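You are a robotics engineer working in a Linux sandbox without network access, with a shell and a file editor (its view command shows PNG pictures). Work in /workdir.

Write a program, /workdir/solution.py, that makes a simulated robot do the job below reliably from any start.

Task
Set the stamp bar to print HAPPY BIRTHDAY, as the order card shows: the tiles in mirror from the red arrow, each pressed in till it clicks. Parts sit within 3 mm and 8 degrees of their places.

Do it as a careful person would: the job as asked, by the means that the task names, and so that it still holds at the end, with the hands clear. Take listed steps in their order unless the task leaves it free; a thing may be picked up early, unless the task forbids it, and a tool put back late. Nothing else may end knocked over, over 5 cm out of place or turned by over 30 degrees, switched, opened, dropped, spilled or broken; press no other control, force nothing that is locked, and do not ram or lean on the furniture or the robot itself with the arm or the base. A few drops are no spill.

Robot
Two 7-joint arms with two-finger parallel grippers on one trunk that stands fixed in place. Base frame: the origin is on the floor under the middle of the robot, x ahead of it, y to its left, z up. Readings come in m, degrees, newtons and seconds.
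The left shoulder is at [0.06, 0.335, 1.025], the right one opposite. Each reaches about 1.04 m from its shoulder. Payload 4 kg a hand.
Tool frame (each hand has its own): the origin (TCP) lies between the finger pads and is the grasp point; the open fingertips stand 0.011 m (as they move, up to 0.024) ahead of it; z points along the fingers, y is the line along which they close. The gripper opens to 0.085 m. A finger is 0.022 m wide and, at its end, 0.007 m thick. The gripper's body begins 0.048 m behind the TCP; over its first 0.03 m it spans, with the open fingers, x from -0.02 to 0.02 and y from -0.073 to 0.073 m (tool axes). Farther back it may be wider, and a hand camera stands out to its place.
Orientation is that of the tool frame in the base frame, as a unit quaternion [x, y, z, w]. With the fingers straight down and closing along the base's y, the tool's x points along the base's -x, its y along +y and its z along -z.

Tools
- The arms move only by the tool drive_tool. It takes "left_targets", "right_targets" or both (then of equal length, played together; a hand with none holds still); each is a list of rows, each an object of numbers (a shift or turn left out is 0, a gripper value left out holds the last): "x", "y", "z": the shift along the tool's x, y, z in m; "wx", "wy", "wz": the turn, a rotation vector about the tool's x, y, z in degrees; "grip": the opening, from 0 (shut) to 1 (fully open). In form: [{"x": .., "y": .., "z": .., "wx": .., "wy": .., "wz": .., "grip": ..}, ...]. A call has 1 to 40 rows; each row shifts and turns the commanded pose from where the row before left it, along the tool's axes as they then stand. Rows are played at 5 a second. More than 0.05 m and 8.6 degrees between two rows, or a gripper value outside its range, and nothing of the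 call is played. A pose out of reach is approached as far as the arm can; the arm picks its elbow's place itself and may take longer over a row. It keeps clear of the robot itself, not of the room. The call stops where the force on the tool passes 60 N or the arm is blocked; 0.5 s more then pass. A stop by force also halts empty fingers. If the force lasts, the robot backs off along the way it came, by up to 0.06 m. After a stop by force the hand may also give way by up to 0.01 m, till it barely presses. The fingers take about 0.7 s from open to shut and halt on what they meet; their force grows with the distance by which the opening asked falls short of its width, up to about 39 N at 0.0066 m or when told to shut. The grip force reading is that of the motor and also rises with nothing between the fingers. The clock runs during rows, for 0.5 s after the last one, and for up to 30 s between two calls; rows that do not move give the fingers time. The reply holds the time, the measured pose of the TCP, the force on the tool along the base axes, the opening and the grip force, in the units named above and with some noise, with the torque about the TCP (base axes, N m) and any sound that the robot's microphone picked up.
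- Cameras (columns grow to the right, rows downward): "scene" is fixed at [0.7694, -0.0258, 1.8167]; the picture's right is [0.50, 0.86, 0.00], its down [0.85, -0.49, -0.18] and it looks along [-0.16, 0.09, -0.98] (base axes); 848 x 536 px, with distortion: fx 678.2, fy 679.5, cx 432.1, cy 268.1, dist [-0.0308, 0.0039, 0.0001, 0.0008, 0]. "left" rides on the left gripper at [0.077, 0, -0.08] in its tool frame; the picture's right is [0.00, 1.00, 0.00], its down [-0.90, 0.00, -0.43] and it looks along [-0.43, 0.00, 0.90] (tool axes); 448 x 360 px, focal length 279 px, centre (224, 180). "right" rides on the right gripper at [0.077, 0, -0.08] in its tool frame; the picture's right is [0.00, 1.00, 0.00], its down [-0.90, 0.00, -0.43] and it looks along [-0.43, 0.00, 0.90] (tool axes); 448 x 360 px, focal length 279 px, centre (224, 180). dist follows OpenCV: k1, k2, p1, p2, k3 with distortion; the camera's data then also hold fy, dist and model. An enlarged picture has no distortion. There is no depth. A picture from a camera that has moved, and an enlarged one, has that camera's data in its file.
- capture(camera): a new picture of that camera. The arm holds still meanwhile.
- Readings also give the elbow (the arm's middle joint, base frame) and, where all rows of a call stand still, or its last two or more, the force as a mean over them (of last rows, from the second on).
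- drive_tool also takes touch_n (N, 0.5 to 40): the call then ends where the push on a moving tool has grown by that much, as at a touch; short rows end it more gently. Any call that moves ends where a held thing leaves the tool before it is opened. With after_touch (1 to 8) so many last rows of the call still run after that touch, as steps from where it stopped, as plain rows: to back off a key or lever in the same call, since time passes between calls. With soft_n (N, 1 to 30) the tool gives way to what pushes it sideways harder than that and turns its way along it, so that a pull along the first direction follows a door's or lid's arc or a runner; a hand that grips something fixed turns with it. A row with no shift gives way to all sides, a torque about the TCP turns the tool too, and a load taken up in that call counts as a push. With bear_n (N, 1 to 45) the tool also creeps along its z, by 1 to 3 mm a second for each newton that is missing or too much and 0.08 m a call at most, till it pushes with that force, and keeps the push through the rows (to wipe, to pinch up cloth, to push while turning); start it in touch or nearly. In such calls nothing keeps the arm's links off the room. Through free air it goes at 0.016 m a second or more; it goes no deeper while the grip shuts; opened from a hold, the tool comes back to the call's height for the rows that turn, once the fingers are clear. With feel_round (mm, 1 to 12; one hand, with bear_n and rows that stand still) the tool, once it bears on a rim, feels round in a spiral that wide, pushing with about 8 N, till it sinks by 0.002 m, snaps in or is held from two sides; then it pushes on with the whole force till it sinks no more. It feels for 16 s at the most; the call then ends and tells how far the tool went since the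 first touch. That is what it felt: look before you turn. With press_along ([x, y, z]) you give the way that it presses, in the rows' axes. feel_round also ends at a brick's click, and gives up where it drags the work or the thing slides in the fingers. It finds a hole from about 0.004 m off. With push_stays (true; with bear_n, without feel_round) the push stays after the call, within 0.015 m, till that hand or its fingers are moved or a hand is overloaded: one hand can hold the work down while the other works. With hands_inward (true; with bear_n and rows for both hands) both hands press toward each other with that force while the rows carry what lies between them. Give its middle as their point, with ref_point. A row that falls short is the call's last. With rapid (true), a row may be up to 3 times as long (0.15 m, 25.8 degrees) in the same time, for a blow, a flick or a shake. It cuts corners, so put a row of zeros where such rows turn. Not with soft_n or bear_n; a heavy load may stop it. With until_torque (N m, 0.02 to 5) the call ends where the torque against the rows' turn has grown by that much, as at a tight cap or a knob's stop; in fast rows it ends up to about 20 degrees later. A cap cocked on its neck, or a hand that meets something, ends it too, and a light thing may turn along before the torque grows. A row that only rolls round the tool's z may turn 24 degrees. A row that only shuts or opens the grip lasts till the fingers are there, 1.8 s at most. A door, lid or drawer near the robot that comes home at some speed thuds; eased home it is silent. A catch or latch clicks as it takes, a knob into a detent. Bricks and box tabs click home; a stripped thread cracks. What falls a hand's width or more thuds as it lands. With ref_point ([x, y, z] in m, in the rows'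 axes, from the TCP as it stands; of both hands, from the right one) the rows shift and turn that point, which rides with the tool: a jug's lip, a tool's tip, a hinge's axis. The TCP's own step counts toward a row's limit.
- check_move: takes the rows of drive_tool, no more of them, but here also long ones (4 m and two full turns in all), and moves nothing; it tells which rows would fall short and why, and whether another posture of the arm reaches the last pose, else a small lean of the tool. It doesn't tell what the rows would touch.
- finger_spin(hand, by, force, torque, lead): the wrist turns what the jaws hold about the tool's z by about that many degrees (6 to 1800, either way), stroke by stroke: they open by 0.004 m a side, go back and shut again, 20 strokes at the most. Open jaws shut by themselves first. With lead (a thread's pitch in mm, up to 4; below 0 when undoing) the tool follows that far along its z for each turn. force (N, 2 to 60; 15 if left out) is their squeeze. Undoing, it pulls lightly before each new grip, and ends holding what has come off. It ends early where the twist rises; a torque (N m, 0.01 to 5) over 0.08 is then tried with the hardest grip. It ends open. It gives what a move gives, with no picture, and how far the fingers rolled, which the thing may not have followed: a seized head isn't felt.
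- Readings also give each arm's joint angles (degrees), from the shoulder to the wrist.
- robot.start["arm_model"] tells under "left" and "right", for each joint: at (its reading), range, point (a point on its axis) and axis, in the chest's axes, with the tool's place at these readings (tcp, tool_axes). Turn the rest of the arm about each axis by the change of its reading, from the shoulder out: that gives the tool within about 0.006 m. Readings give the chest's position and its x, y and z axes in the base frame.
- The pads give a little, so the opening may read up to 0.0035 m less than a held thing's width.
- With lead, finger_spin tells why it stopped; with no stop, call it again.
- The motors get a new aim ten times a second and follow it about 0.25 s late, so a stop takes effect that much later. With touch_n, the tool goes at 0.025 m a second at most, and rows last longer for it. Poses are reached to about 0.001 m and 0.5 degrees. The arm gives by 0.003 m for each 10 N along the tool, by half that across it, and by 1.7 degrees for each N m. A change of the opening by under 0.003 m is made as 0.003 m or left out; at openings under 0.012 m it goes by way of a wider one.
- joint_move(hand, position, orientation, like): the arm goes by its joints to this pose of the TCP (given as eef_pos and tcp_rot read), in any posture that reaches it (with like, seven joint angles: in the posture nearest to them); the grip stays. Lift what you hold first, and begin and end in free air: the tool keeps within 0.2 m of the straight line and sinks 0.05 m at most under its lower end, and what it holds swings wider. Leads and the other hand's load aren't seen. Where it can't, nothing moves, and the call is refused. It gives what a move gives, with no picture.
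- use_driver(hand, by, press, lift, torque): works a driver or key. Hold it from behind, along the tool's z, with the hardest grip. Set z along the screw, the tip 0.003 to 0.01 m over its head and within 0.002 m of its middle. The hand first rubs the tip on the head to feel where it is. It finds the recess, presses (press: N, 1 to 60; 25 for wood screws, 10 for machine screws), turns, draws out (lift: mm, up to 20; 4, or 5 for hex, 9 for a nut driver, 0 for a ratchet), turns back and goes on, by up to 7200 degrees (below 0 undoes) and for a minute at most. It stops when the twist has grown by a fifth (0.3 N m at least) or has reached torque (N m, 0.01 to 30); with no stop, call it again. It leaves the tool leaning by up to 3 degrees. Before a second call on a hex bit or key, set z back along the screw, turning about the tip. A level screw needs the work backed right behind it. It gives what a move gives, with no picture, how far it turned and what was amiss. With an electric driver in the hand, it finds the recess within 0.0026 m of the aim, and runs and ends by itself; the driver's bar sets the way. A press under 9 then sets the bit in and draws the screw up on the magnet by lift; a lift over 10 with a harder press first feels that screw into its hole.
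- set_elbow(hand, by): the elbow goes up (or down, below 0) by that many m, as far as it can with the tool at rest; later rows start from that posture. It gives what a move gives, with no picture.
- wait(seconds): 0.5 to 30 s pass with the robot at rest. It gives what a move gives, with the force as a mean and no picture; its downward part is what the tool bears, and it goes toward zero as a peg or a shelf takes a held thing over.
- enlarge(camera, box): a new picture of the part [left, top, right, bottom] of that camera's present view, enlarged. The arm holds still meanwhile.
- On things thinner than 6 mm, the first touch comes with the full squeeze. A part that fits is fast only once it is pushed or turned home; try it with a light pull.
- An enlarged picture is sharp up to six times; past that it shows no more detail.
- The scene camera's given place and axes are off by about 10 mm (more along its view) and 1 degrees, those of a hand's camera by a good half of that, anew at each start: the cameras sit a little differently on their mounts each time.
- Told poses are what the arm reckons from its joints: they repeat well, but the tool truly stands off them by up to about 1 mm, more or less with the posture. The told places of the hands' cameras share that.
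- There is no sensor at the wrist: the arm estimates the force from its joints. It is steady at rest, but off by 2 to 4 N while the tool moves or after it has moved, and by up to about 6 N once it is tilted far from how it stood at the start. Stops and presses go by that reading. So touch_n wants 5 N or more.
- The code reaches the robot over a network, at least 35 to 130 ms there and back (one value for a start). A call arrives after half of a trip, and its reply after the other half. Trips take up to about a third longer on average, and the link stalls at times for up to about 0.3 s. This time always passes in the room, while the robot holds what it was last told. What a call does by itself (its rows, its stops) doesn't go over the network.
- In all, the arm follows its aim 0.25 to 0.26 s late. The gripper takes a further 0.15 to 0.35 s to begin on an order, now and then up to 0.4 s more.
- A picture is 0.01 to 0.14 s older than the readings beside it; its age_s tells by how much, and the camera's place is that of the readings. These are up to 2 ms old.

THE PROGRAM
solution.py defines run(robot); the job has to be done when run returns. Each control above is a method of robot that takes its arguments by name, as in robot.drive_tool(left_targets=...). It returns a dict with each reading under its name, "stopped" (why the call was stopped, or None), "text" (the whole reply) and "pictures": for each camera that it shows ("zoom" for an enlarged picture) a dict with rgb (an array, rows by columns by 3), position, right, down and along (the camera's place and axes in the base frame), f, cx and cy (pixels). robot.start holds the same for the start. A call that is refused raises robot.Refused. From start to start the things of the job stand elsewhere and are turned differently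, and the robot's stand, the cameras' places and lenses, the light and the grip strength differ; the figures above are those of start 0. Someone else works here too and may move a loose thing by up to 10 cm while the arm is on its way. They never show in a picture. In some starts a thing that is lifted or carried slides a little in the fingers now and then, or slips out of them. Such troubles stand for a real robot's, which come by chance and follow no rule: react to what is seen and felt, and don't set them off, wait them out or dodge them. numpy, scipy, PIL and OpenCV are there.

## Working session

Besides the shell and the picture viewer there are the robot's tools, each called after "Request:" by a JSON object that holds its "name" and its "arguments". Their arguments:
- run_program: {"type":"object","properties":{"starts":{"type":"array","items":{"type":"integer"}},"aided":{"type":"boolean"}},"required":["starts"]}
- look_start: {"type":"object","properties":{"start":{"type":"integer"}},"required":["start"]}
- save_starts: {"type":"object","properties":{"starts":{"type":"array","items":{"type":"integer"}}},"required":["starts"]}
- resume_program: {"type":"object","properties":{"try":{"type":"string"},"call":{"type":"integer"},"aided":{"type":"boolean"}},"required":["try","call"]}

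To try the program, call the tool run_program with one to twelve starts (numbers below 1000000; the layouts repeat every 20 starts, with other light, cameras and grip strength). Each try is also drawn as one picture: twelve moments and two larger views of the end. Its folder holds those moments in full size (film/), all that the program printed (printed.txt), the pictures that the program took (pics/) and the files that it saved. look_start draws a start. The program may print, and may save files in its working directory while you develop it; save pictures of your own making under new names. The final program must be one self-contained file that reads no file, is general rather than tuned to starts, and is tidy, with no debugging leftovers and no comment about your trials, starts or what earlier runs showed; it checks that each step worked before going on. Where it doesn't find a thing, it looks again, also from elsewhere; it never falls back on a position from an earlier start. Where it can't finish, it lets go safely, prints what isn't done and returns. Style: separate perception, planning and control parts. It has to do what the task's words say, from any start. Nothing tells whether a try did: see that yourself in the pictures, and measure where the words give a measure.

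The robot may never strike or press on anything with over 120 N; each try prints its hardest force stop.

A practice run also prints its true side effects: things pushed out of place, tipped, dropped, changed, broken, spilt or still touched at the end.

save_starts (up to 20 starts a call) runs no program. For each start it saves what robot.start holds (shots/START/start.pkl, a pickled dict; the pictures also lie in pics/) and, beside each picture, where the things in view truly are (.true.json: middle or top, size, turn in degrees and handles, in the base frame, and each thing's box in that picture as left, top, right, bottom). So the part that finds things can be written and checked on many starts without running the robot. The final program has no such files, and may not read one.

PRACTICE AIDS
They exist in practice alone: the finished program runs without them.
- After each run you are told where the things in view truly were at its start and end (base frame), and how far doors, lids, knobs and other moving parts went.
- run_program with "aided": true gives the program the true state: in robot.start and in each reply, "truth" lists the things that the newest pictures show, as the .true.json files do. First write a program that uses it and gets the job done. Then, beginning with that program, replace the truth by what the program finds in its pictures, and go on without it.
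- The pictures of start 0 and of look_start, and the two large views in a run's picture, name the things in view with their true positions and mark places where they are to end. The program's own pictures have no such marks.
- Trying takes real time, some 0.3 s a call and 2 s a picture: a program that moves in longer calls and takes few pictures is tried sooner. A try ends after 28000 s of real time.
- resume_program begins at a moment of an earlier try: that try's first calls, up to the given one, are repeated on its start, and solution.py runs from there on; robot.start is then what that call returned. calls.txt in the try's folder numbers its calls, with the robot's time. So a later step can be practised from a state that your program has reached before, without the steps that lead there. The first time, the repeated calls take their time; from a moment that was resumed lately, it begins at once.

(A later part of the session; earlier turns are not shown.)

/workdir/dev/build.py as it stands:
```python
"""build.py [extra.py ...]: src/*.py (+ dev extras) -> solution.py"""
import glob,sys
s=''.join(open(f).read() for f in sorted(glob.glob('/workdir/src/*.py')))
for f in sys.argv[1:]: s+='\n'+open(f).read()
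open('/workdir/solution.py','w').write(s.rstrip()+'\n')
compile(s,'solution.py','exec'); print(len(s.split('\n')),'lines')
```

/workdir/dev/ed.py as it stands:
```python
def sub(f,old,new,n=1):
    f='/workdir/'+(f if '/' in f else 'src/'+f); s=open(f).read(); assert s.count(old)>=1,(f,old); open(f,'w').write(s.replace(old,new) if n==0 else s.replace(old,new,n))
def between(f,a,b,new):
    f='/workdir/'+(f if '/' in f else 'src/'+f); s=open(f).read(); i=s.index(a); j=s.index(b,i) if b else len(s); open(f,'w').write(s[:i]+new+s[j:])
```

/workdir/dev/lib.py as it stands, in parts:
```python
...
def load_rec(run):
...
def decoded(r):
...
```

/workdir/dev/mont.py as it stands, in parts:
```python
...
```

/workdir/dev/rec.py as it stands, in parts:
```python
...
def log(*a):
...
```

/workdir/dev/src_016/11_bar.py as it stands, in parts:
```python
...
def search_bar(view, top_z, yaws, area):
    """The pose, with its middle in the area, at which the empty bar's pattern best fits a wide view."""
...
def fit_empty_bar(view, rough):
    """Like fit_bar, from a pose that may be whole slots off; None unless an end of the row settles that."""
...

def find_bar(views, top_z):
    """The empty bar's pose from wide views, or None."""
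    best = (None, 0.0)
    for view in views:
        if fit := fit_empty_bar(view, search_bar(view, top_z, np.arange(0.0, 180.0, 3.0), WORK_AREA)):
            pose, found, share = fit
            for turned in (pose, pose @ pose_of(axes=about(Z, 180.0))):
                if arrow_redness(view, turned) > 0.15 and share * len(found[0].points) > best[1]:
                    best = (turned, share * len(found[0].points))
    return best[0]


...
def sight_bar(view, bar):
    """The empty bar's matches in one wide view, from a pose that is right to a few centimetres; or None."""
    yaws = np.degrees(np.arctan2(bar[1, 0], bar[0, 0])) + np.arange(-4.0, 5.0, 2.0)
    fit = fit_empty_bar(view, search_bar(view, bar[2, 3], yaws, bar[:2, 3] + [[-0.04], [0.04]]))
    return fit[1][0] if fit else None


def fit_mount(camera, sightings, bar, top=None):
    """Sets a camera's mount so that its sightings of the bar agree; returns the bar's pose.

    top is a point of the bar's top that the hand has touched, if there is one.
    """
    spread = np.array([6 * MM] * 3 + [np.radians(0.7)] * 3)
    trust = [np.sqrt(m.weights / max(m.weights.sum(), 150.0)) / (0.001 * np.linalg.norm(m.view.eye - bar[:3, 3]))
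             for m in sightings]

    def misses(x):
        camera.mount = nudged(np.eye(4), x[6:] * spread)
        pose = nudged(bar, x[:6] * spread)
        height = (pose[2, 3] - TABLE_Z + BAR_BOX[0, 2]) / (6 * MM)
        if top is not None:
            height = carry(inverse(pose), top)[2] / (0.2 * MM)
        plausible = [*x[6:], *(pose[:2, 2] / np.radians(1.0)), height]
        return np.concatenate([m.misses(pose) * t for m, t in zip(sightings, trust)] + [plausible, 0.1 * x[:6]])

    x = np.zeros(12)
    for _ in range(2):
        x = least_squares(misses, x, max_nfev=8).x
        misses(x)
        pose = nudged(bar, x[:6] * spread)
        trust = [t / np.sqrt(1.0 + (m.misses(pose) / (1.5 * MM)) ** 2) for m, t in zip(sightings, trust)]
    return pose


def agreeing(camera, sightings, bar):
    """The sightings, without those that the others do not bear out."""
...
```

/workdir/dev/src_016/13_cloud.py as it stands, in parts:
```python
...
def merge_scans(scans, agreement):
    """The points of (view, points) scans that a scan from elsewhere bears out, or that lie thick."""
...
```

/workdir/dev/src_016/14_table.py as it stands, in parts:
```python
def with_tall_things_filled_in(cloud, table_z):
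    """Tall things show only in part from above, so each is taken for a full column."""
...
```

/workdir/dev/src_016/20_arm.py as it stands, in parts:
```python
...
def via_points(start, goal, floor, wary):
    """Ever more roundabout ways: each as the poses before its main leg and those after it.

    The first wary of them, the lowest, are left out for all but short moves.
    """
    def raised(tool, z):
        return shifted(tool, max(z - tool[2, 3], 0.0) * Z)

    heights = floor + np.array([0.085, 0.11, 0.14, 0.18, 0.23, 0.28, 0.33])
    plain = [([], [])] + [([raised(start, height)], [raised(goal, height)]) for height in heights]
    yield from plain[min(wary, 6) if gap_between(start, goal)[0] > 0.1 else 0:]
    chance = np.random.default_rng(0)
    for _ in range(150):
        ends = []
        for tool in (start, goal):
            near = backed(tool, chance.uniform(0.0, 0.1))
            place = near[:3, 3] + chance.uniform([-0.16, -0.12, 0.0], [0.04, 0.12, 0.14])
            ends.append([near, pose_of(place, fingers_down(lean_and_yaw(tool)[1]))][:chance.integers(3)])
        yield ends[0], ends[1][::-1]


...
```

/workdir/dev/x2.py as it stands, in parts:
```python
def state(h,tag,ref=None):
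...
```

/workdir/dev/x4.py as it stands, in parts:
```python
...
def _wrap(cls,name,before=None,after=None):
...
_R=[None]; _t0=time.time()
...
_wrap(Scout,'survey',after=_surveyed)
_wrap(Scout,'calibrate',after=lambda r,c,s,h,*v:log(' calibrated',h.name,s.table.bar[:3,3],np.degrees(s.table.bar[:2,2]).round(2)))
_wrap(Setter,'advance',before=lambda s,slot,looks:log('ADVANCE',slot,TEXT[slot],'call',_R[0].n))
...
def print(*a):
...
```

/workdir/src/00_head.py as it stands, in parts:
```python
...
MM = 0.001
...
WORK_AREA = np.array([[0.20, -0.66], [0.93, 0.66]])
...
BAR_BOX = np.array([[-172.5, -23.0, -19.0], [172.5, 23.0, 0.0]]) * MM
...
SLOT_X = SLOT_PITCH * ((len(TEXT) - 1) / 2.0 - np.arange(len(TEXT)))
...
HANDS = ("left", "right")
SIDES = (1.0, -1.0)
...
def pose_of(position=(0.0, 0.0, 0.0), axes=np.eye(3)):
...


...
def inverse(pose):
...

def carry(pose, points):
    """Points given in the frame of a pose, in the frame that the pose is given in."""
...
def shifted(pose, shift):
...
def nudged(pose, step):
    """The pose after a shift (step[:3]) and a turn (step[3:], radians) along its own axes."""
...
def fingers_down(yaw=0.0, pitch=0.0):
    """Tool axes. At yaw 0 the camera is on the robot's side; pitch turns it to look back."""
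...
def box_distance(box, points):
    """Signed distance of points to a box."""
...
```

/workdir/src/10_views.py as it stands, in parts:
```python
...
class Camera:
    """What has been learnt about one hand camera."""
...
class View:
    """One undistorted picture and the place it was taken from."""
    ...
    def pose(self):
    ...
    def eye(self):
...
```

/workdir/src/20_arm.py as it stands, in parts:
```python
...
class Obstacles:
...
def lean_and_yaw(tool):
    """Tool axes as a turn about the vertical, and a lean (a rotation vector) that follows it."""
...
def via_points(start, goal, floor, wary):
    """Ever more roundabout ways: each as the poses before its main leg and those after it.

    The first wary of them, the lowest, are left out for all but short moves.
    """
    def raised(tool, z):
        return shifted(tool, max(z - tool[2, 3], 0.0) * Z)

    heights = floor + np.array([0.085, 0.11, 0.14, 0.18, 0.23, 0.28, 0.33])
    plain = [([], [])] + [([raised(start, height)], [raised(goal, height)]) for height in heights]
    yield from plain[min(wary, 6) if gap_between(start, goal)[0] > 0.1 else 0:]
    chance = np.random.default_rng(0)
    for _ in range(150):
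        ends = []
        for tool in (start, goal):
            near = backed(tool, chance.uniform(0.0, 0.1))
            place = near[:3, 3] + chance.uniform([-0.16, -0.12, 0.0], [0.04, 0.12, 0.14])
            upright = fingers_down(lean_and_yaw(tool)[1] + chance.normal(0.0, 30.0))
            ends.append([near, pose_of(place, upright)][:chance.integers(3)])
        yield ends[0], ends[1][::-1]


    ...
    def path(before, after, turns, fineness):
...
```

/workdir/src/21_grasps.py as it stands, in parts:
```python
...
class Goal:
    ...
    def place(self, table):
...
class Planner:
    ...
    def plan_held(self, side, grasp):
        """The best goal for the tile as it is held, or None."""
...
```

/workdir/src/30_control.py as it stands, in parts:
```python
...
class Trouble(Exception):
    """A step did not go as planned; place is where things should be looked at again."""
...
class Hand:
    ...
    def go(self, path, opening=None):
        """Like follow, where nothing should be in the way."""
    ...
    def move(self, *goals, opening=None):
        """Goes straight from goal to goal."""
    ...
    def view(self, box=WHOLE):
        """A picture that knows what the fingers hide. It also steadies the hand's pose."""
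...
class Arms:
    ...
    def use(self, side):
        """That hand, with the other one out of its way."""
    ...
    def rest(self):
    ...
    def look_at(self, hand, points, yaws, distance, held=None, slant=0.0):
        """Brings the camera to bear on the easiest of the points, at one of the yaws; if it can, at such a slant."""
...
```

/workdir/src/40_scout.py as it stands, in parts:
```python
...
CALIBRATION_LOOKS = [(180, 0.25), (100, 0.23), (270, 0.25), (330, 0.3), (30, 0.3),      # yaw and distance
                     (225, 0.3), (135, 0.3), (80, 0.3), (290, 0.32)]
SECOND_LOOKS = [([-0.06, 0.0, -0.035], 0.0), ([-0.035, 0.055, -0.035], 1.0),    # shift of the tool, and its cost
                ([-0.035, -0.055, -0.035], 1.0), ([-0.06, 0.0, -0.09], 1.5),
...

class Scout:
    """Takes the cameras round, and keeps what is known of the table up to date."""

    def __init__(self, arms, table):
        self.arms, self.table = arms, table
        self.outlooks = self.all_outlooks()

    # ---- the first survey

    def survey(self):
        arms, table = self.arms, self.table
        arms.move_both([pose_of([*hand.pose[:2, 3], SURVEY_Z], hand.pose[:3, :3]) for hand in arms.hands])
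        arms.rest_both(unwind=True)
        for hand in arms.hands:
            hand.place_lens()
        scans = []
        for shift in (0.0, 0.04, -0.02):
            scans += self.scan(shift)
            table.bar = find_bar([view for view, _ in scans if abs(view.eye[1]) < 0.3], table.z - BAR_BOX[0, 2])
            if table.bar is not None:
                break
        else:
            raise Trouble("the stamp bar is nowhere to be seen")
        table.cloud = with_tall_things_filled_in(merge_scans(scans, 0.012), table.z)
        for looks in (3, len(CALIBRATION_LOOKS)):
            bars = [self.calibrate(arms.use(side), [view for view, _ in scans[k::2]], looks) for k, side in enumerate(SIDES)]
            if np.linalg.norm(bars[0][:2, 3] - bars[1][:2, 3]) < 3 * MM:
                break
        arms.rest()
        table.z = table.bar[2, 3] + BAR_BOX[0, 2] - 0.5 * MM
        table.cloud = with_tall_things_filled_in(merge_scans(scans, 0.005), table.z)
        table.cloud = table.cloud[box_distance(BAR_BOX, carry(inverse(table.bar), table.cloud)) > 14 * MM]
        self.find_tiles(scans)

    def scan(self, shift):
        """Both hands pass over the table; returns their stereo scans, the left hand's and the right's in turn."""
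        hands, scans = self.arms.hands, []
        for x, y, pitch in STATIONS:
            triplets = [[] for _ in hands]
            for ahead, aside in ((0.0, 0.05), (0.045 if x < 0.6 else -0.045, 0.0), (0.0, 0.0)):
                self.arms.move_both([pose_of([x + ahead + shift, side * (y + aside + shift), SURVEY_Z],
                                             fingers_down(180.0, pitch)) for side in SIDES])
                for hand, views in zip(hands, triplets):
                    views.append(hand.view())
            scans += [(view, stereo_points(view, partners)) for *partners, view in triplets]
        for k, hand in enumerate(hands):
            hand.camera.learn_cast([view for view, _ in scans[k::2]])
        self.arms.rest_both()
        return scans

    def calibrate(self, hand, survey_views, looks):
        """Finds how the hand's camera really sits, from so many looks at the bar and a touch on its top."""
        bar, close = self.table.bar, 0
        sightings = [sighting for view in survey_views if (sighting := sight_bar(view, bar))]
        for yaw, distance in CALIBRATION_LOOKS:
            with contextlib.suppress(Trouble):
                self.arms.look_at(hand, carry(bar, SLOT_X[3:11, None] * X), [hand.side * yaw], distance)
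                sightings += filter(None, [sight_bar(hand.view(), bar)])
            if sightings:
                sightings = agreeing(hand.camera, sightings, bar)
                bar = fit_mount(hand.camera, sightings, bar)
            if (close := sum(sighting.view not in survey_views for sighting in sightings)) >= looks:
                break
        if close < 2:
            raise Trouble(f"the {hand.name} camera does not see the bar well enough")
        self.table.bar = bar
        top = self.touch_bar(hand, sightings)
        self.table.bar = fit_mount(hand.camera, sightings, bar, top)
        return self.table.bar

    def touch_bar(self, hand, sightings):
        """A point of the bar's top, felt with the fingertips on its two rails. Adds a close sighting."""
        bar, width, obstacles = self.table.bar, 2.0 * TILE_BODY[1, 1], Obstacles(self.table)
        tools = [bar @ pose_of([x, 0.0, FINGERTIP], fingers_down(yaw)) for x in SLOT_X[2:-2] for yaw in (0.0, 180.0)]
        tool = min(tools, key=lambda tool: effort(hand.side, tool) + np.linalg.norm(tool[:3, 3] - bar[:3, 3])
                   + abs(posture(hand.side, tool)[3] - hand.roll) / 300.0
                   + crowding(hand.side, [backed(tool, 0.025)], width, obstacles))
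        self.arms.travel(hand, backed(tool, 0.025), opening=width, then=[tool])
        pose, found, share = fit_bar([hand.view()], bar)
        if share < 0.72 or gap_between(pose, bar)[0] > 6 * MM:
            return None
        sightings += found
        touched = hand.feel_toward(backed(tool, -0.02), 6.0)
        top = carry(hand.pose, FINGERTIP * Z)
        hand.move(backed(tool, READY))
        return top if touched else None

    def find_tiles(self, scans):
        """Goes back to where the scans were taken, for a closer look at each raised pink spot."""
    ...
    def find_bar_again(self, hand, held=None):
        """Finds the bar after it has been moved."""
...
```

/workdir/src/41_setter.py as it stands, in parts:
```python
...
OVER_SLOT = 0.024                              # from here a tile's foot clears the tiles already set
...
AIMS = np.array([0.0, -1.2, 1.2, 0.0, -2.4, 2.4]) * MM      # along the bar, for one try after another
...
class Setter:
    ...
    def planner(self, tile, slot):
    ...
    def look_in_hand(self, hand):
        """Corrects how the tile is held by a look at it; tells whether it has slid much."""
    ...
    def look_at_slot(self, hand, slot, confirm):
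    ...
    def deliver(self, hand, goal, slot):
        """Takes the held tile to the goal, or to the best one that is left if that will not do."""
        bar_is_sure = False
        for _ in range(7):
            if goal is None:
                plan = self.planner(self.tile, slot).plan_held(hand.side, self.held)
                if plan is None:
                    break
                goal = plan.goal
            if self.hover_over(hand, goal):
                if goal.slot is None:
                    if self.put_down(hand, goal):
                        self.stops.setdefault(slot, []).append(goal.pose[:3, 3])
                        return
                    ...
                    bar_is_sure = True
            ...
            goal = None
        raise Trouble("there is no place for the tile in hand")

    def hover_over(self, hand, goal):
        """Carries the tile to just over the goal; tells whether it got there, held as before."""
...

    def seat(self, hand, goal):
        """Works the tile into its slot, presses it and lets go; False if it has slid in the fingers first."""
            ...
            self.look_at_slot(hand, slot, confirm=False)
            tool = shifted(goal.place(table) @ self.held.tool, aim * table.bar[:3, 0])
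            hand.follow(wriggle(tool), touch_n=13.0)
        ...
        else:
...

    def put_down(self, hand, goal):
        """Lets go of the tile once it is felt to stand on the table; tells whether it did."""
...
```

```bash
cd /workdir && cat > dev/e.py <<'E'
exec(open('/workdir/dev/ed.py').read())
sub('20_arm.py','''            upright = fingers_down(lean_and_yaw(tool)[1] + chance.normal(0.0, 30.0))
            ends.append([near, pose_of(place, upright)][:chance.integers(3)])
''','''            ends.append([near, pose_of(place, fingers_down(lean_and_yaw(tool)[1]))][:chance.integers(3)])
''')
f='40_scout.py'
between(f,'        scans = []\n        for shift in','    def scan(self, shift):','''        scans = []
        for shift in (0.0, 0.04, -0.02):
            latest = self.scan(shift)
            scans += latest
            table.cloud = with_tall_things_filled_in(merge_scans(scans, 0.012), table.z)
            table.bar = find_bar(overviews(latest), table.z - BAR_BOX[0, 2])
            if table.bar is not None and self.calibrate_both():
                break
        else:
            raise Trouble("the stamp bar is nowhere to be seen well enough")
        table.z = table.bar[2, 3] + BAR_BOX[0, 2] - 0.5 * MM
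        table.cloud = with_tall_things_filled_in(merge_scans(scans, 0.005), table.z)
        for bar in [table.bar, *(find_bar([view], table.bar[2, 3]) for view in overviews(scans))]:
            if bar is not None:
                table.cloud = table.cloud[box_distance(BAR_BOX, carry(inverse(bar), table.cloud)) > 14 * MM]
        self.find_tiles(scans)

''')
sub(f,'''class Scout:
''','''def overviews(scans):
    return [view for view, _ in scans if abs(view.eye[1]) < 0.3]


class Scout:
''')
between(f,'    def calibrate(self, hand','    def touch_bar(','''    def calibrate_both(self):
        """Calibrates the cameras, a second time if the hands disagree on the bar; tells whether it could."""
        try:
            for _ in range(2):
                left, right = (self.calibrate(self.arms.use(side)) for side in SIDES)
                if np.linalg.norm(left[:2, 3] - right[:2, 3]) < 3 * MM:
                    break
            return True
        except Trouble as trouble:
            print(f"calibrating: {trouble}")
            return False
        finally:
            self.arms.rest()

    def calibrate(self, hand):
        """Finds how the hand's camera really sits, from looks at the bar and a touch on its top; returns the bar.

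        If these do not agree, the bar may have been moved meanwhile: it is found anew, and all is done again.
        """
        for last_try in (False, False, True):
            sightings = self.look_round_bar(hand)
            enough = len(sightings) >= (2 if last_try else AGREEING_LOOKS)
            top = self.touch_bar(hand, sightings) if enough else None
            if top is not None or (enough and last_try):
                self.table.bar = fit_mount(hand.camera, sightings, self.table.bar, top)
                return self.table.bar
            hand.camera.mount = np.eye(4)
            self.find_bar_again(hand)
        raise Trouble(f"the {hand.name} camera does not see the bar well enough")

    def look_round_bar(self, hand):
        """Sightings of the bar from several sides that agree, once the camera's mount and the bar are fitted to them."""
        bar, sightings = self.table.bar, []
        for yaw, distance in CALIBRATION_LOOKS:
            with contextlib.suppress(Trouble):
                self.arms.look_at(hand, carry(bar, SLOT_X[3:11, None] * X), [hand.side * yaw], distance)
                if sighting := sight_bar(hand.view(), bar):
                    sightings = agreeing(hand.camera, sightings + [sighting], bar)
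                    bar = fit_mount(hand.camera, sightings, bar)
            if len(sightings) == AGREEING_LOOKS:
                self.table.bar = bar
                break
        return sightings

''')
sub(f,'''                self.table.bar = bar
                break
        return sightings
''','''                break
        self.table.bar = bar
        return sightings
''')
sub(f,'''SECOND_LOOKS = [''','''AGREEING_LOOKS = 4
SECOND_LOOKS = [''')
sub('11_bar.py','spread = np.array([6 * MM] * 3 + [np.radians(0.7)] * 3)','spread = np.array([6 * MM, 6 * MM, 9 * MM] + [np.radians(0.7)] * 3)')
f='41_setter.py'
between(f,'        bar_is_sure = False\n','        raise Trouble("there is no place','''        just_found = False
        for tries in range(8):
            if goal is None:
                plan = self.planner(self.tile, slot).plan_held(hand.side, self.held)
                if plan is None:
                    break
                goal = plan.goal
            if self.hover_over(hand, goal):
                if goal.slot is None:
                    if self.put_down(hand, goal):
                        self.stops.setdefault(slot, []).append(goal.pose[:3, 3])
                        return
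                elif not self.look_at_slot(hand, goal.slot, confirm=not just_found):
                    self.scout.find_bar_again(hand, self.held)
                    just_found = True
                elif self.seat(hand, goal, by_sight=tries < 3):
                    return
                else:
                    just_found = False
            goal = None
''')
between(f,'    def seat(self, hand, goal):','            tool = shifted(goal.place(table) @ self.held.tool, aim','''    def seat(self, hand, goal, by_sight):
        """Works the tile into its slot, presses it and lets go.

        Returns False if the tile has slid in the fingers first or, going by sight, if the slot is not seen below it.
        """
        table, slot, heard = self.table, goal.slot, hand.clicks
        for aim in AIMS:
            hand.move(shifted(goal.place(table) @ self.held.tool, OVER_SLOT * Z))
            if self.look_in_hand(hand) or (not self.look_at_slot(hand, slot, confirm=False) and by_sight):
                return False
''')
sub('dev/x4.py',"_wrap(Scout,'calibrate',","_wrap(Scout,'look_round_bar',after=lambda r,c,s,h:log(' looked round',h.name,len(r),_R[0].n))\n_wrap(Scout,'calibrate',")
E
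python dev/e.py; python dev/build.py dev/rec.py dev/x4.py; cat > dev/t.py <<'E'
exec(open('/workdir/dev/lib.py').read())
# incremental calibration on the recorded close looks, from the uncalibrated survey estimate
for run in ['runs/017_start15','runs/017_start28','runs/017_start22','runs/018_start19']:
    st=pickle.load(open(run+'/state.pkl','rb')); rec=load_rec(run)[:130]
    cams={h:Camera(cast=c[1]) for h,c in zip(HANDS,st['cams'])}
    V=[(k,kw['camera'],View(decoded(r)['pictures']['zoom'],cams[kw['camera']])) for k,(a,kw,r) in enumerate(rec) if a=='enlarge']
    touches=[n for n,(a,kw,r) in enumerate(rec) if kw.get('touch_n')==6.0][:2]
    c=time.time(); bar=find_bar([v for k,h,v in V[2:38] if abs(v.eye[1])<.3][4::6]+[v for k,h,v in V[2:38] if abs(v.eye[1])<.3][5::6],.779); print(run,'first',(bar[:3,3]-st['bar'][:3,3])*1000,round(time.time()-c,1))
    for h,n,lo in zip(HANDS,touches,[V[38][0],touches[0]]):
        S=[]
        for k,hh,v in [e for e in V if lo<=e[0]<n and e[1]==h][:-1]:
            if s:=sight_bar(v,bar): S=agreeing(cams[h],S+[s],bar); bar=fit_mount(cams[h],S,bar)
            print('  ',h,k,bool(s),((bar[:3,3]-st['bar'][:3,3])*1000).round(1),end='')
        print()
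E
python dev/t.py
```

```text
2693 lines
runs/017_start15 first [ 7.0533 -4.2428  4.8502] 13.2
   left 62 True [ 6.  -3.3  1.2]   left 65 True [-0.6  0.   1. ]   left 68 True [-0.2 -0.2  2.8]
   right 78 False [-0.2 -0.2  2.8]   right 81 False [-0.2 -0.2  2.8]   right 84 False [-0.2 -0.2  2.8]   right 87 False [-0.2 -0.2  2.8]
runs/017_start28 first [ 4.5615 -0.7341  0.4817] 13.4
   left 62 True [ 2.8 -1.4 -4.7]   left 65 True [ 0.8  1.3 -4.9]   left 68 True [ 0.8  1.2 -4.8]
   right 78 True [ 4.3 -1.1  0.3]   right 81 True [-0.2  0.7 -0.2]   right 84 True [-0.   0.1 -1.7]
runs/017_start22 first [ 0.3012  5.2943 15.3466] 13.3
   left 62 True [1.9 5.6 4.1]   left 65 True [0.2 2.  3.9]   left 68 True [0.8 1.3 4.5]
   right 78 True [-0.5 -1.4  2.3]   right 81 True [-0.4  1.3  2.5]   right 84 True [0.1 0.  2.2]
runs/018_start19 first [ 0.9541 -0.7437  6.3052] 13.1
   left 62 True [ 0.6 -1.6  1.5]   left 65 True [-0.9  0.7  1.5]   left 68 True [-0.7  0.   1.9]
   right 78 True [6.  2.8 3.5]   right 81 True [-0.2  0.4  3.2]   right 84 True [-0.1 -0.3  1.5]
```

```bash
cd /workdir && sed -n '/^def search_bar/,/^def arrow/p' src/11_bar.py | head -40; cat > dev/e.py <<'E'
exec(open('/workdir/dev/ed.py').read())
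f='11_bar.py'
sub(f,'''def find_bar(views, top_z):''','''def seek_bar(view, top_z, yaws, area):
    """The empty bar's fit in a wide view, or None. Till it is calibrated, a camera may misjudge its height."""
    for error in (0.0, -0.016, 0.016):
        if fit := fit_empty_bar(view, search_bar(view, top_z + error, yaws, area)):
            return fit
    return None


def find_bar(views, top_z):''')
sub(f,'fit_empty_bar(view, search_bar(view, top_z, np.arange(0.0, 180.0, 3.0), WORK_AREA)):','seek_bar(view, top_z, np.arange(0.0, 180.0, 3.0), WORK_AREA):')
sub(f,'fit_empty_bar(view, search_bar(view, bar[2, 3], yaws, bar[:2, 3] + [[-0.04], [0.04]]))','seek_bar(view, bar[2, 3], yaws, bar[:2, 3] + [[-0.04], [0.04]])')
E
python dev/e.py; cat > dev/t.py <<'E'
exec(open('/workdir/dev/lib.py').read())
rng=np.random.default_rng(int(sys.argv[1]))
for run in sorted(glob.glob('runs/01[78]_*'))[int(sys.argv[1])::2]:
    if not os.path.exists(run+'/state.pkl'): continue
    st=pickle.load(open(run+'/state.pkl','rb')); rec=load_rec(run)[:130]
    cams={h:Camera(cast=c[1]) for h,c in zip(HANDS,st['cams'])}
    V=[(k,kw['camera'],View(decoded(r)['pictures']['zoom'],cams[kw['camera']])) for k,(a,kw,r) in enumerate(rec) if a=='enlarge']
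    touches=[n for n,(a,kw,r) in enumerate(rec) if kw.get('touch_n')==6.0][:2]; out=[]
    for h,c,n,lo in zip(HANDS,st['cams'],touches,[V[38][0],touches[0]]):
        for e in (-27,27):
            err=nudged(np.eye(4),np.array([*rng.normal(0,5e-3,2),e*MM,*rng.normal(0,.01,3)])); S=[]; cam=Camera(cast=c[1]); bar=shifted(st['bar'],rng.normal(0,6e-3,3)); txt=''
            for k,hh,v in [e for e in V if lo<=e[0]<n and e[1]==h][:-1]:
                v=copy.copy(v); v.told=v.told@c[0]@err; v.camera=cam
                if s:=sight_bar(v,bar): S=agreeing(cam,S+[s],bar); bar=fit_mount(cam,S,bar)
                txt+='+' if s else '-'
            out.append(f'{txt} {np.linalg.norm((bar-st["bar"])[:2,3])*1000:.1f}/{(bar-st["bar"])[2,3]*1000:.0f}')
    print(run[-7:],*out,sep=' | ')
E
python dev/t.py 0 & python dev/t.py 1; wait
```

```text
def search_bar(view, top_z, yaws, area):
    """The pose, with its middle in the area, at which the empty bar's pattern best fits a wide view."""
    step, pad = 2.0 * MM, 0.18
    low = area[0] - pad
    shape = np.ceil((area[1] - area[0] + 2 * pad) / step).astype(int)
    plane = pose_of([0.0, 0.0, top_z])
    grey = np.log(view.colour.min(axis=2) + 20.0)
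    detail = np.clip(grey - cv2.GaussianBlur(grey, (0, 0), 6.0), -0.5, 0.5) * clear_of_fingers()
    flat = view.flatten(detail.astype(np.float32), plane, low, step, shape)
    best, rim = (None, -np.inf), round(pad / step)
    for yaw in yaws:
        response = cv2.filter2D(flat, -1, comb_template(yaw, step), borderType=cv2.BORDER_CONSTANT)
        _, strength, _, cell = cv2.minMaxLoc(response[rim:-rim, rim:-rim])
        if strength > best[1]:
            best = (pose_of([*(area[0] + np.array(cell) * step), top_z], about(Z, yaw)), strength)
    return best[0]


def fit_bar(views, bar, filled=(), reaches=(4, 3, 2, 1.2, 0.8), slack=(0.03, 0.03, 0.01, 0.003, 0.01, 0.2)):
    """Refines the bar's pose: (pose, matches, share of its edges that were found)."""
    pose, found = fit_pose(views, bar_model(filled), bar, reaches, slack=slack)
    share, count = support(found, pose, [DARK_INSIDE], 0.6 * MM)
    return pose, found, share if count >= 30 else 0.0


def fit_empty_bar(view, rough):
    """Like fit_bar, from a pose that may be whole slots off; None unless an end of the row settles that."""
    rough, _, _ = fit_bar([view], rough)
    fits = [fit_bar([view], rough @ pose_of(k * SLOT_PITCH * X), reaches=(2, 1.2, 0.8)) for k in range(-2, 3)]
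    merits = np.array([(share - 0.5) * len(found[0].points) for _, found, share in fits])
    second, first = np.argsort(merits)[-2:]
    return fits[first] if fits[first][2] > 0.85 and merits[first] > merits[second] + 5.0 else None


def find_bar(views, top_z):
    """The empty bar's pose from wide views, or None."""
    best = (None, 0.0)
    for view in views:
        if fit := fit_empty_bar(view, search_bar(view, top_z, np.arange(0.0, 180.0, 3.0), WORK_AREA)):
            pose, found, share = fit
start15 | +++ 0.3/7 | +++ 0.7/-1 | ++++ 0.3/2 | ++++ 0.2/1
start22 | +++ 1.5/9 | --+ 8.1/-8 | +++ 0.4/9 | +++ 0.0/-7
start27 | ++++ 0.9/2 | ---- 5.6/12 | +++ 0.1/2 | +++ 0.2/-4
start20 | +++ 1.0/4 | +++ 0.6/-2 | +++ 0.2/5 | +++ 0.5/-6
start26 | +++ 1.1/4 | +++ 1.0/-4 | +++ 0.3/8 | +++ 0.1/-8
start17 | +++ 0.6/1 | +++ 1.1/-7 | +++ 0.7/6 | +++ 0.8/-5
start23 | +++ 0.8/5 | +++ 1.0/-11 | --- 6.1/-6 | +++ 0.3/-2
start28 | +++ 2.6/4 | +++ 1.5/-5 | +++ 0.1/1 | +++ 0.2/-4
start19 | +++ 0.5/9 | +++ 0.9/-8 | +++ 0.6/5 | -++ 21.6/-6
start21 | --- 2.0/-5 | +++ 1.0/-8 | +++ 0.3/7 | +++ 0.2/-10
start30 | +++ 1.2/8 | --+ 67.5/-8 | +++ 0.7/5 | +++ 1.0/-7
```

```bash
cd /workdir && cat > dev/e.py <<'E'
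exec(open('/workdir/dev/ed.py').read())
sub('11_bar.py','''    for error in (0.0, -0.016, 0.016):
        if fit := fit_empty_bar(view, search_bar(view, top_z + error, yaws, area)):
''','''    errors = 0.05 * (view.eye[2] - top_z) * np.array([0, -1, 1, -2, 2, -3, 3])
    for error in errors[np.abs(errors) < 0.036]:
        if fit := fit_empty_bar(view, search_bar(view, top_z + error, yaws, area)):
''')
E
python dev/e.py; python dev/t.py 0 & python dev/t.py 1; wait
```

```text
start15 | +++ 0.3/7 | +++ 0.7/-1 | ++++ 0.3/2 | ++++ 0.2/1
start22 | +++ 1.5/9 | +++ 1.5/-7 | +++ 0.4/9 | +++ 0.0/-7
start27 | ++++ 0.9/2 | ++++ 0.9/-1 | +++ 0.1/2 | +++ 0.2/-5
start20 | +++ 1.0/4 | +++ 0.6/-2 | +++ 0.2/5 | +++ 0.5/-6
start26 | +++ 1.1/4 | +++ 1.0/-4 | +++ 0.3/8 | +++ 0.1/-8
start17 | +++ 0.6/1 | +++ 1.1/-7 | +++ 0.7/6 | +++ 0.8/-5
start23 | +++ 0.8/5 | +++ 1.0/-11 | +++ 0.7/5 | +++ 0.3/-2
start28 | +++ 2.6/4 | +++ 1.5/-5 | +++ 1.7/46 | +++ 0.2/-4
start19 | +++ 0.5/9 | +++ 0.9/-8 | +++ 0.6/5 | +++ 0.1/-1
start21 | +++ 0.7/7 | +++ 1.0/-8 | +++ 0.3/7 | +++ 0.2/-10
start30 | +++ 1.2/8 | +++ 0.9/-8 | +++ 0.7/5 | +++ 1.0/-7
```

```bash
cd /workdir && sed -e "s/txt+='+' if s else '-'/txt+='+' if s else '-'; run.endswith('28') and print(h,k,(bar-st['bar'])[:3,3].round(4),(cam.mount[:3,3]*1000).round(1),[round(np.abs(m.misses(bar)).mean()*1000,2) for m in S],v.eye.round(2))/" -e "s/print(run\[-7:\]/run.endswith('28') and sys.exit(); (lambda *a,**k:0)(run[-7:]/" dev/t.py > dev/t2.py; python dev/t2.py 1
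```

```text
left 62 [0.0084 0.0006 0.0085] [-0.1 -1.4 18.3] [np.float64(0.13)] [ 0.47 -0.    1.06]
left 65 [0.0013 0.0026 0.0083] [-2.   4.1 19.7] [np.float64(0.12), np.float64(0.07)] [ 0.47 -0.15  1.03]
left 68 [0.0018 0.0019 0.0041] [-2.5  2.9 23.1] [np.float64(0.3), np.float64(0.15), np.float64(0.17)] [0.52 0.01 1.04]
left 62 [-0.0049  0.0035 -0.0071] [  0.1   1.4 -16.3] [np.float64(0.14)] [0.46 0.   1.04]
left 65 [ 0.001   0.0022 -0.0073] [  2.5  -4.1 -18.6] [np.float64(0.13), np.float64(0.12)] [ 0.47 -0.15  1.01]
left 68 [ 0.0009  0.0012 -0.005 ] [  3.8  -5.4 -21. ] [np.float64(0.15), np.float64(0.11), np.float64(0.14)] [0.51 0.01 1.03]
right 78 [0.0012 0.0184 0.0086] [ 0.3 -1.7 18.4] [np.float64(0.12)] [ 0.45 -0.15  1.04]
right 81 [0.0127 0.0077 0.0099] [ 9.7 -9.6 16.4] [np.float64(0.12), np.float64(0.14)] [0.45 0.01 1.02]
right 84 [0.0014 0.0008 0.0464] [  6.2   0.1 -10.2] [np.float64(2.53), np.float64(1.11), np.float64(1.38)] [ 0.49 -0.17  1.06]
right 78 [-0.0036 -0.0023 -0.0076] [ -0.1   1.4 -17.5] [np.float64(0.11)] [ 0.44 -0.15  1.02]
right 81 [ 0.0004  0.0003 -0.0071] [ -2.8  -3.  -19.6] [np.float64(0.11), np.float64(0.14)] [0.44 0.   1.  ]
right 84 [-0.      0.0002 -0.0044] [ -3.1  -3.1 -22.2] [np.float64(0.1), np.float64(0.13), np.float64(0.11)] [ 0.5  -0.17  1.02]
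```

```bash
cd /workdir && python dev/build.py dev/rec.py dev/x4.py && rm -rf runs/010_*/rec*.pkl runs/011_*/pics runs/016_*/pics runs/017_*/pics; df -h /workdir | tail -1; du -sh runs
```

```text
2702 lines
/dev/vda        252G  3.7G   78G   5% /
2.2G	runs
```

Request:
{"name": "run_program", "arguments": {"starts": [18,35,38,24,25,29], "aided": true}}

```text
start 18: the program ran to its end; ended at 741 s after 494 calls; force stops 0; side effects: none; picture: runs/019_start18/film.png
truly, at the start (base frame, m): stamp bar middle [0.618, 0.04, 0.769], turned -92.0 degrees; stamp tile middle [0.673, 0.37, 0.771], turned 6.0 degrees; stamp tile middle [0.496, 0.448, 0.771], turned -90.0 degrees; stamp tile middle [0.614, -0.36, 0.771], turned -44.0 degrees; stamp tile middle [0.452, -0.13, 0.771], turned 28.0 degrees; stamp tile middle [0.468, -0.017, 0.773], turned 11.0 degrees; stamp tile middle [0.506, -0.104, 0.773], turned -116.0 degrees; stamp tile middle [0.47, 0.027, 0.773], turned -177.0 degrees; stamp tile middle [0.468, 0.2, 0.773], turned -72.0 degrees; stamp tile middle [0.675, -0.306, 0.771], turned 127.0 degrees; stamp tile middle [0.527, -0.374, 0.771], turned 154.0 degrees; stamp tile middle [0.561, 0.464, 0.771], turned -135.0 degrees; stamp tile middle [0.505, 0.119, 0.773], turned -120.0 degrees; stamp tile middle [0.528, 0.033, 0.773], turned 68.0 degrees; stamp tile middle [0.74, -0.235, 0.771], turned 114.0 degrees; spray bottle trigger middle [0.778, -0.308, 0.985], turned to -0.0 degrees (shut 0.0, open 20.0)
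truly, at the end (base frame, m): stamp bar middle [0.618, 0.04, 0.769], turned -92.0 degrees; stamp tile middle [0.621, 0.116, 0.783], turned 88.0 degrees; stamp tile middle [0.622, 0.159, 0.783], turned -93.0 degrees; stamp tile middle [0.615, -0.035, 0.783], turned -93.0 degrees; stamp tile middle [0.614, -0.057, 0.783], turned -92.0 degrees; stamp tile middle [0.623, 0.18, 0.783], turned -92.0 degrees; stamp tile middle [0.616, 0.008, 0.783], turned -92.0 degrees; stamp tile middle [0.617, 0.029, 0.783], turned -92.0 degrees; stamp tile middle [0.618, 0.051, 0.783], turned -92.0 degrees; stamp tile middle [0.619, 0.073, 0.783], turned -92.0 degrees; stamp tile middle [0.62, 0.094, 0.783], turned -93.0 degrees; stamp tile middle [0.612, -0.1, 0.783], turned 88.0 degrees; stamp tile middle [0.622, 0.137, 0.783], turned -92.0 degrees; stamp tile middle [0.613, -0.078, 0.783], turned -92.0 degrees; stamp tile middle [0.616, -0.014, 0.783], turned -92.0 degrees; stamp tile middle [0.492, 0.263, 0.777], turned -90.0 degrees
truly, parts that move: spray bottle trigger turns from 0 (shut) to 20 (open) degrees: -0 at the start, -0 to -0 on the way, -0 at the end; turntable plate turns from 0 (shut) to 360 (open) degrees: -0 at the start, -0 to -0 on the way, -0 at the end
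The bar is set: every tile has been pressed home.

start 35: the program ran to its end; ended at 1603 s after 945 calls; force stops 0; side effects: ms glyph on the floor; picture: runs/019_start35/film.png
truly, at the start (base frame, m): stamp bar middle [0.509, 0.08, 0.769], turned -88.0 degrees; stamp tile middle [0.358, 0.157, 0.771], turned -83.0 degrees; stamp tile middle [0.591, 0.432, 0.771], turned 1.0 degrees; stamp tile middle [0.414, -0.341, 0.771], turned -132.0 degrees; stamp tile middle [0.462, -0.342, 0.771], turned -97.0 degrees; stamp tile middle [0.356, -0.082, 0.771], turned 25.0 degrees; stamp tile middle [0.353, -0.33, 0.771], turned 83.0 degrees; stamp tile middle [0.417, 0.202, 0.773], turned -15.0 degrees; stamp tile middle [0.445, 0.5, 0.771], turned 155.0 degrees; stamp tile middle [0.379, 0.005, 0.773], turned -48.0 degrees; stamp tile middle [0.568, -0.045, 0.771], turned -6.0 degrees; stamp tile middle [0.36, 0.232, 0.773], turned -68.0 degrees; stamp tile middle [0.684, 0.181, 0.771], turned 19.0 degrees; stamp tile middle [0.498, 0.52, 0.771], turned 178.0 degrees; stamp tile middle [0.522, -0.32, 0.771], turned 31.0 degrees; spray bottle trigger middle [0.678, -0.258, 0.985], turned to -0.0 degrees (shut 0.0, open 20.0)
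truly, at the end (base frame, m): stamp bar middle [0.509, 0.08, 0.769], turned -89.0 degrees; stamp tile middle [0.513, -0.06, 0.783], turned -89.0 degrees; stamp tile middle [0.507, 0.199, 0.783], turned -89.0 degrees; stamp tile middle [0.512, -0.017, 0.783], turned -88.0 degrees; stamp tile middle [0.511, 0.005, 0.783], turned -89.0 degrees; stamp tile middle [0.511, 0.026, 0.783], turned -89.0 degrees; stamp tile middle [-0.056, 0.31, 0.011], turned -20.0 degrees; stamp tile middle [0.51, 0.069, 0.783], turned -89.0 degrees; stamp tile middle [0.509, 0.091, 0.783], turned 91.0 degrees; stamp tile middle [0.509, 0.113, 0.783], turned -89.0 degrees; stamp tile middle [0.508, 0.134, 0.783], turned -89.0 degrees; stamp tile middle [0.508, 0.156, 0.783], turned -89.0 degrees; stamp tile middle [0.507, 0.177, 0.783], turned -89.0 degrees; stamp tile middle [0.512, -0.039, 0.783], turned -89.0 degrees; stamp tile middle [0.506, 0.221, 0.783], turned -89.0 degrees; stamp tile middle [0.45, 0.365, 0.777], turned -90.0 degrees
truly, parts that move: spray bottle trigger turns from 0 (shut) to 20 (open) degrees: -0 at the start, -0 to -0 on the way, -0 at the end; turntable plate turns from 0 (shut) to 360 (open) degrees: -0 at the start, -0 to -0 on the way, -0 at the end
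slot 6 (*): the tile has left the fingers
slot 14 (Y): the tile has left the fingers
slot 14 (Y): the fingers shut to 25.3 mm
slot 14 (Y): the fingers shut to 25.3 mm
slot 14 (Y): the fingers shut to 24.0 mm
slot 14 (Y): the fingers shut to 23.7 mm
slot 14 (Y): the fingers shut to 25.3 mm
slot 6 (*): the fingers shut to 22.7 mm
slot 6 (*): the fingers met something on their way down
Not done: slot 6 (*)

start 38: the program ran to its end; ended at 751 s after 525 calls; force stops 0; side effects: none; picture: runs/019_start38/film.png
truly, at the start (base frame, m): stamp bar middle [0.618, 0.04, 0.769], turned -92.0 degrees; stamp tile middle [0.673, 0.37, 0.771], turned 6.0 degrees; stamp tile middle [0.496, 0.448, 0.771], turned -90.0 degrees; stamp tile middle [0.614, -0.36, 0.771], turned -44.0 degrees; stamp tile middle [0.452, -0.13, 0.771], turned 27.0 degrees; stamp tile middle [0.468, -0.017, 0.773], turned 11.0 degrees; stamp tile middle [0.506, -0.104, 0.773], turned -116.0 degrees; stamp tile middle [0.47, 0.027, 0.773], turned -177.0 degrees; stamp tile middle [0.468, 0.2, 0.773], turned -73.0 degrees; stamp tile middle [0.674, -0.306, 0.771], turned 127.0 degrees; stamp tile middle [0.527, -0.374, 0.771], turned 154.0 degrees; stamp tile middle [0.561, 0.464, 0.771], turned -135.0 degrees; stamp tile middle [0.505, 0.119, 0.773], turned -120.0 degrees; stamp tile middle [0.528, 0.033, 0.773], turned 68.0 degrees; stamp tile middle [0.74, -0.236, 0.771], turned 114.0 degrees; stamp tile middle [0.55, -0.307, 0.777], turned -90.0 degrees
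truly, at the end (base frame, m): stamp bar middle [0.619, 0.04, 0.769], turned -92.0 degrees; stamp tile middle [0.621, 0.115, 0.783], turned 88.0 degrees; stamp tile middle [0.623, 0.158, 0.783], turned -92.0 degrees; stamp tile middle [0.616, -0.036, 0.783], turned -92.0 degrees; stamp tile middle [0.615, -0.058, 0.783], turned -92.0 degrees; stamp tile middle [0.623, 0.18, 0.783], turned -92.0 degrees; stamp tile middle [0.618, 0.007, 0.783], turned -92.0 degrees; stamp tile middle [0.618, 0.029, 0.783], turned -92.0 degrees; stamp tile middle [0.619, 0.05, 0.783], turned -92.0 degrees; stamp tile middle [0.62, 0.072, 0.783], turned -92.0 degrees; stamp tile middle [0.621, 0.094, 0.783], turned -92.0 degrees; stamp tile middle [0.614, -0.101, 0.783], turned 88.0 degrees; stamp tile middle [0.622, 0.137, 0.783], turned -91.0 degrees; stamp tile middle [0.615, -0.079, 0.783], turned -92.0 degrees; stamp tile middle [0.617, -0.014, 0.783], turned -92.0 degrees; stamp tile middle [0.492, 0.263, 0.777], turned -90.0 degrees
truly, parts that move: spray bottle trigger turns from 0 (shut) to 20 (open) degrees: -0 at the start, -0 to -0 on the way, -0 at the end
slot 1 (H): the tile is not where it was
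slot 10 (T): the tile is not where it was
The bar is set: every tile has been pressed home.

start 24: the program ran to its end; ended at 743 s after 525 calls; force stops 0; side effects: none; picture: runs/019_start24/film.png
truly, at the start (base frame, m): stamp bar middle [0.434, -0.07, 0.771], turned -123.0 degrees; stamp tile middle [0.45, 0.118, 0.771], turned 139.0 degrees; stamp tile middle [0.581, 0.347, 0.771], turned -123.0 degrees; stamp tile middle [0.44, -0.491, 0.771], turned -7.0 degrees; stamp tile middle [0.487, -0.501, 0.771], turned 103.0 degrees; stamp tile middle [0.34, -0.47, 0.771], turned -161.0 degrees; stamp tile middle [0.388, -0.479, 0.771], turned 172.0 degrees; stamp tile middle [0.473, 0.355, 0.771], turned 133.0 degrees; stamp tile middle [0.339, 0.181, 0.771], turned -149.0 degrees; stamp tile middle [0.539, -0.258, 0.771], turned 134.0 degrees; stamp tile middle [0.541, -0.455, 0.771], turned 114.0 degrees; stamp tile middle [0.375, 0.357, 0.771], turned -158.0 degrees; stamp tile middle [0.333, 0.251, 0.771], turned 10.0 degrees; stamp tile middle [0.57, 0.289, 0.771], turned 128.0 degrees; stamp tile middle [0.606, -0.342, 0.771], turned 111.0 degrees; spray bottle trigger middle [0.678, -0.408, 0.985], turned to -0.0 degrees (shut 0.0, open 20.0)
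truly, at the end (base frame, m): stamp bar middle [0.435, -0.069, 0.771], turned -123.0 degrees; stamp tile middle [0.358, -0.186, 0.786], turned -124.0 degrees; stamp tile middle [0.37, -0.168, 0.786], turned -123.0 degrees; stamp tile middle [0.394, -0.132, 0.786], turned -124.0 degrees; stamp tile middle [0.382, -0.15, 0.786], turned -124.0 degrees; stamp tile middle [0.406, -0.114, 0.786], turned -123.0 degrees; stamp tile middle [0.417, -0.096, 0.785], turned -123.0 degrees; stamp tile middle [0.429, -0.078, 0.785], turned -124.0 degrees; stamp tile middle [0.441, -0.06, 0.785], turned -123.0 degrees; stamp tile middle [0.453, -0.042, 0.785], turned -123.0 degrees; stamp tile middle [0.465, -0.024, 0.785], turned -123.0 degrees; stamp tile middle [0.477, -0.006, 0.784], turned -124.0 degrees; stamp tile middle [0.489, 0.012, 0.784], turned -123.0 degrees; stamp tile middle [0.501, 0.03, 0.784], turned -123.0 degrees; stamp tile middle [0.513, 0.048, 0.784], turned -123.0 degrees; stamp tile middle [0.454, -0.403, 0.777], turned -90.0 degrees
truly, parts that move: spray bottle trigger turns from 0 (shut) to 20 (open) degrees: -0 at the start, -0 to -0 on the way, -0 at the end; turntable plate turns from 0 (shut) to 360 (open) degrees: -0 at the start, -0 to -0 on the way, -0 at the end
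The bar is set: every tile has been pressed home.

start 25: the program ran to its end; ended at 820 s after 522 calls; force stops 0; side effects: none; picture: runs/019_start25/film.png
truly, at the start (base frame, m): stamp bar middle [0.49, 0.012, 0.769], turned -86.0 degrees; stamp tile middle [0.345, 0.171, 0.771], turned -37.0 degrees; stamp tile middle [0.427, 0.427, 0.771], turned 77.0 degrees; stamp tile middle [0.355, -0.375, 0.771], turned -96.0 degrees; stamp tile middle [0.564, -0.358, 0.771], turned -129.0 degrees; stamp tile middle [0.402, 0.049, 0.773], turned 152.0 degrees; stamp tile middle [0.699, -0.217, 0.771], turned 101.0 degrees; stamp tile middle [0.555, 0.494, 0.771], turned -130.0 degrees; stamp tile middle [0.576, 0.141, 0.771], turned 136.0 degrees; stamp tile middle [0.368, -0.134, 0.773], turned 103.0 degrees; stamp tile middle [0.407, -0.022, 0.773], turned 100.0 degrees; stamp tile middle [0.59, 0.395, 0.771], turned -62.0 degrees; stamp tile middle [0.416, 0.177, 0.773], turned -143.0 degrees; stamp tile middle [0.389, 0.113, 0.773], turned 159.0 degrees; stamp tile middle [0.559, -0.071, 0.771], turned 174.0 degrees; spray bottle trigger middle [0.678, -0.308, 0.985], turned to -0.0 degrees (shut 0.0, open 20.0)
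truly, at the end (base frame, m): stamp bar middle [0.489, 0.012, 0.769], turned -86.0 degrees; stamp tile middle [0.499, -0.128, 0.783], turned -86.0 degrees; stamp tile middle [0.482, 0.13, 0.783], turned -86.0 degrees; stamp tile middle [0.496, -0.085, 0.783], turned -86.0 degrees; stamp tile middle [0.494, -0.064, 0.783], turned -86.0 degrees; stamp tile middle [0.493, -0.042, 0.783], turned -86.0 degrees; stamp tile middle [0.492, -0.021, 0.783], turned -86.0 degrees; stamp tile middle [0.49, 0.001, 0.783], turned -86.0 degrees; stamp tile middle [0.489, 0.023, 0.783], turned 94.0 degrees; stamp tile middle [0.487, 0.044, 0.783], turned -86.0 degrees; stamp tile middle [0.486, 0.066, 0.783], turned -86.0 degrees; stamp tile middle [0.485, 0.087, 0.783], turned -87.0 degrees; stamp tile middle [0.483, 0.109, 0.783], turned -87.0 degrees; stamp tile middle [0.497, -0.107, 0.783], turned -86.0 degrees; stamp tile middle [0.48, 0.152, 0.783], turned -86.0 degrees; stamp tile middle [0.45, 0.315, 0.777], turned -90.0 degrees
truly, parts that move: spray bottle trigger turns from 0 (shut) to 20 (open) degrees: -0 at the start, -0 to -0 on the way, -0 at the end; turntable plate turns from 0 (shut) to 360 (open) degrees: -0 at the start, -0 to -0 on the way, -0 at the end
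slot 8 (I): the fingers shut to 0.0 mm
The bar is set: every tile has been pressed home.

start 29: the program ran to its end; ended at 996 s after 671 calls; force stops 0; side effects: none; picture: runs/019_start29/film.png
truly, at the start (base frame, m): stamp bar middle [0.67, 0.083, 0.769], turned -93.0 degrees; stamp tile middle [0.602, 0.486, 0.771], turned 62.0 degrees; stamp tile middle [0.598, 0.245, 0.771], turned -125.0 degrees; stamp tile middle [0.827, -0.159, 0.771], turned 30.0 degrees; stamp tile middle [0.769, -0.171, 0.771], turned -73.0 degrees; stamp tile middle [0.535, -0.316, 0.771], turned 5.0 degrees; stamp tile middle [0.681, -0.337, 0.771], turned 109.0 degrees; stamp tile middle [0.511, 0.201, 0.773], turned -78.0 degrees; stamp tile middle [0.713, 0.501, 0.771], turned -16.0 degrees; stamp tile middle [0.585, -0.028, 0.773], turned -42.0 degrees; stamp tile middle [0.586, 0.141, 0.773], turned 20.0 degrees; stamp tile middle [0.545, 0.267, 0.771], turned 136.0 degrees; stamp tile middle [0.734, 0.194, 0.771], turned 169.0 degrees; stamp tile middle [0.491, 0.115, 0.771], turned 113.0 degrees; stamp tile middle [0.592, -0.112, 0.77], turned 115.0 degrees; stamp tile middle [0.6, -0.257, 0.777], turned -90.0 degrees
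truly, at the end (base frame, m): stamp bar middle [0.67, 0.083, 0.769], turned -93.0 degrees; stamp tile middle [0.674, 0.159, 0.783], turned -93.0 degrees; stamp tile middle [0.676, 0.202, 0.783], turned -93.0 degrees; stamp tile middle [0.666, 0.008, 0.783], turned -93.0 degrees; stamp tile middle [0.665, -0.014, 0.783], turned -93.0 degrees; stamp tile middle [0.668, 0.03, 0.783], turned -93.0 degrees; stamp tile middle [0.669, 0.051, 0.783], turned -93.0 degrees; stamp tile middle [0.67, 0.073, 0.783], turned -93.0 degrees; stamp tile middle [0.671, 0.094, 0.783], turned -93.0 degrees; stamp tile middle [0.672, 0.116, 0.783], turned -93.0 degrees; stamp tile middle [0.673, 0.137, 0.783], turned -93.0 degrees; stamp tile middle [0.663, -0.057, 0.783], turned -93.0 degrees; stamp tile middle [0.675, 0.181, 0.783], turned -93.0 degrees; stamp tile middle [0.664, -0.035, 0.783], turned -93.0 degrees; stamp tile middle [0.677, 0.224, 0.783], turned -93.0 degrees; stamp tile middle [0.542, 0.313, 0.777], turned -90.0 degrees
truly, parts that move: spray bottle trigger turns from 0 (shut) to 20 (open) degrees: -0 at the start, -0 to -0 on the way, -0 at the end
slot 13 (A): the tile is not where it was
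slot 13 (A): the fingers met something on their way down
The bar is set: every tile has been pressed home.
```

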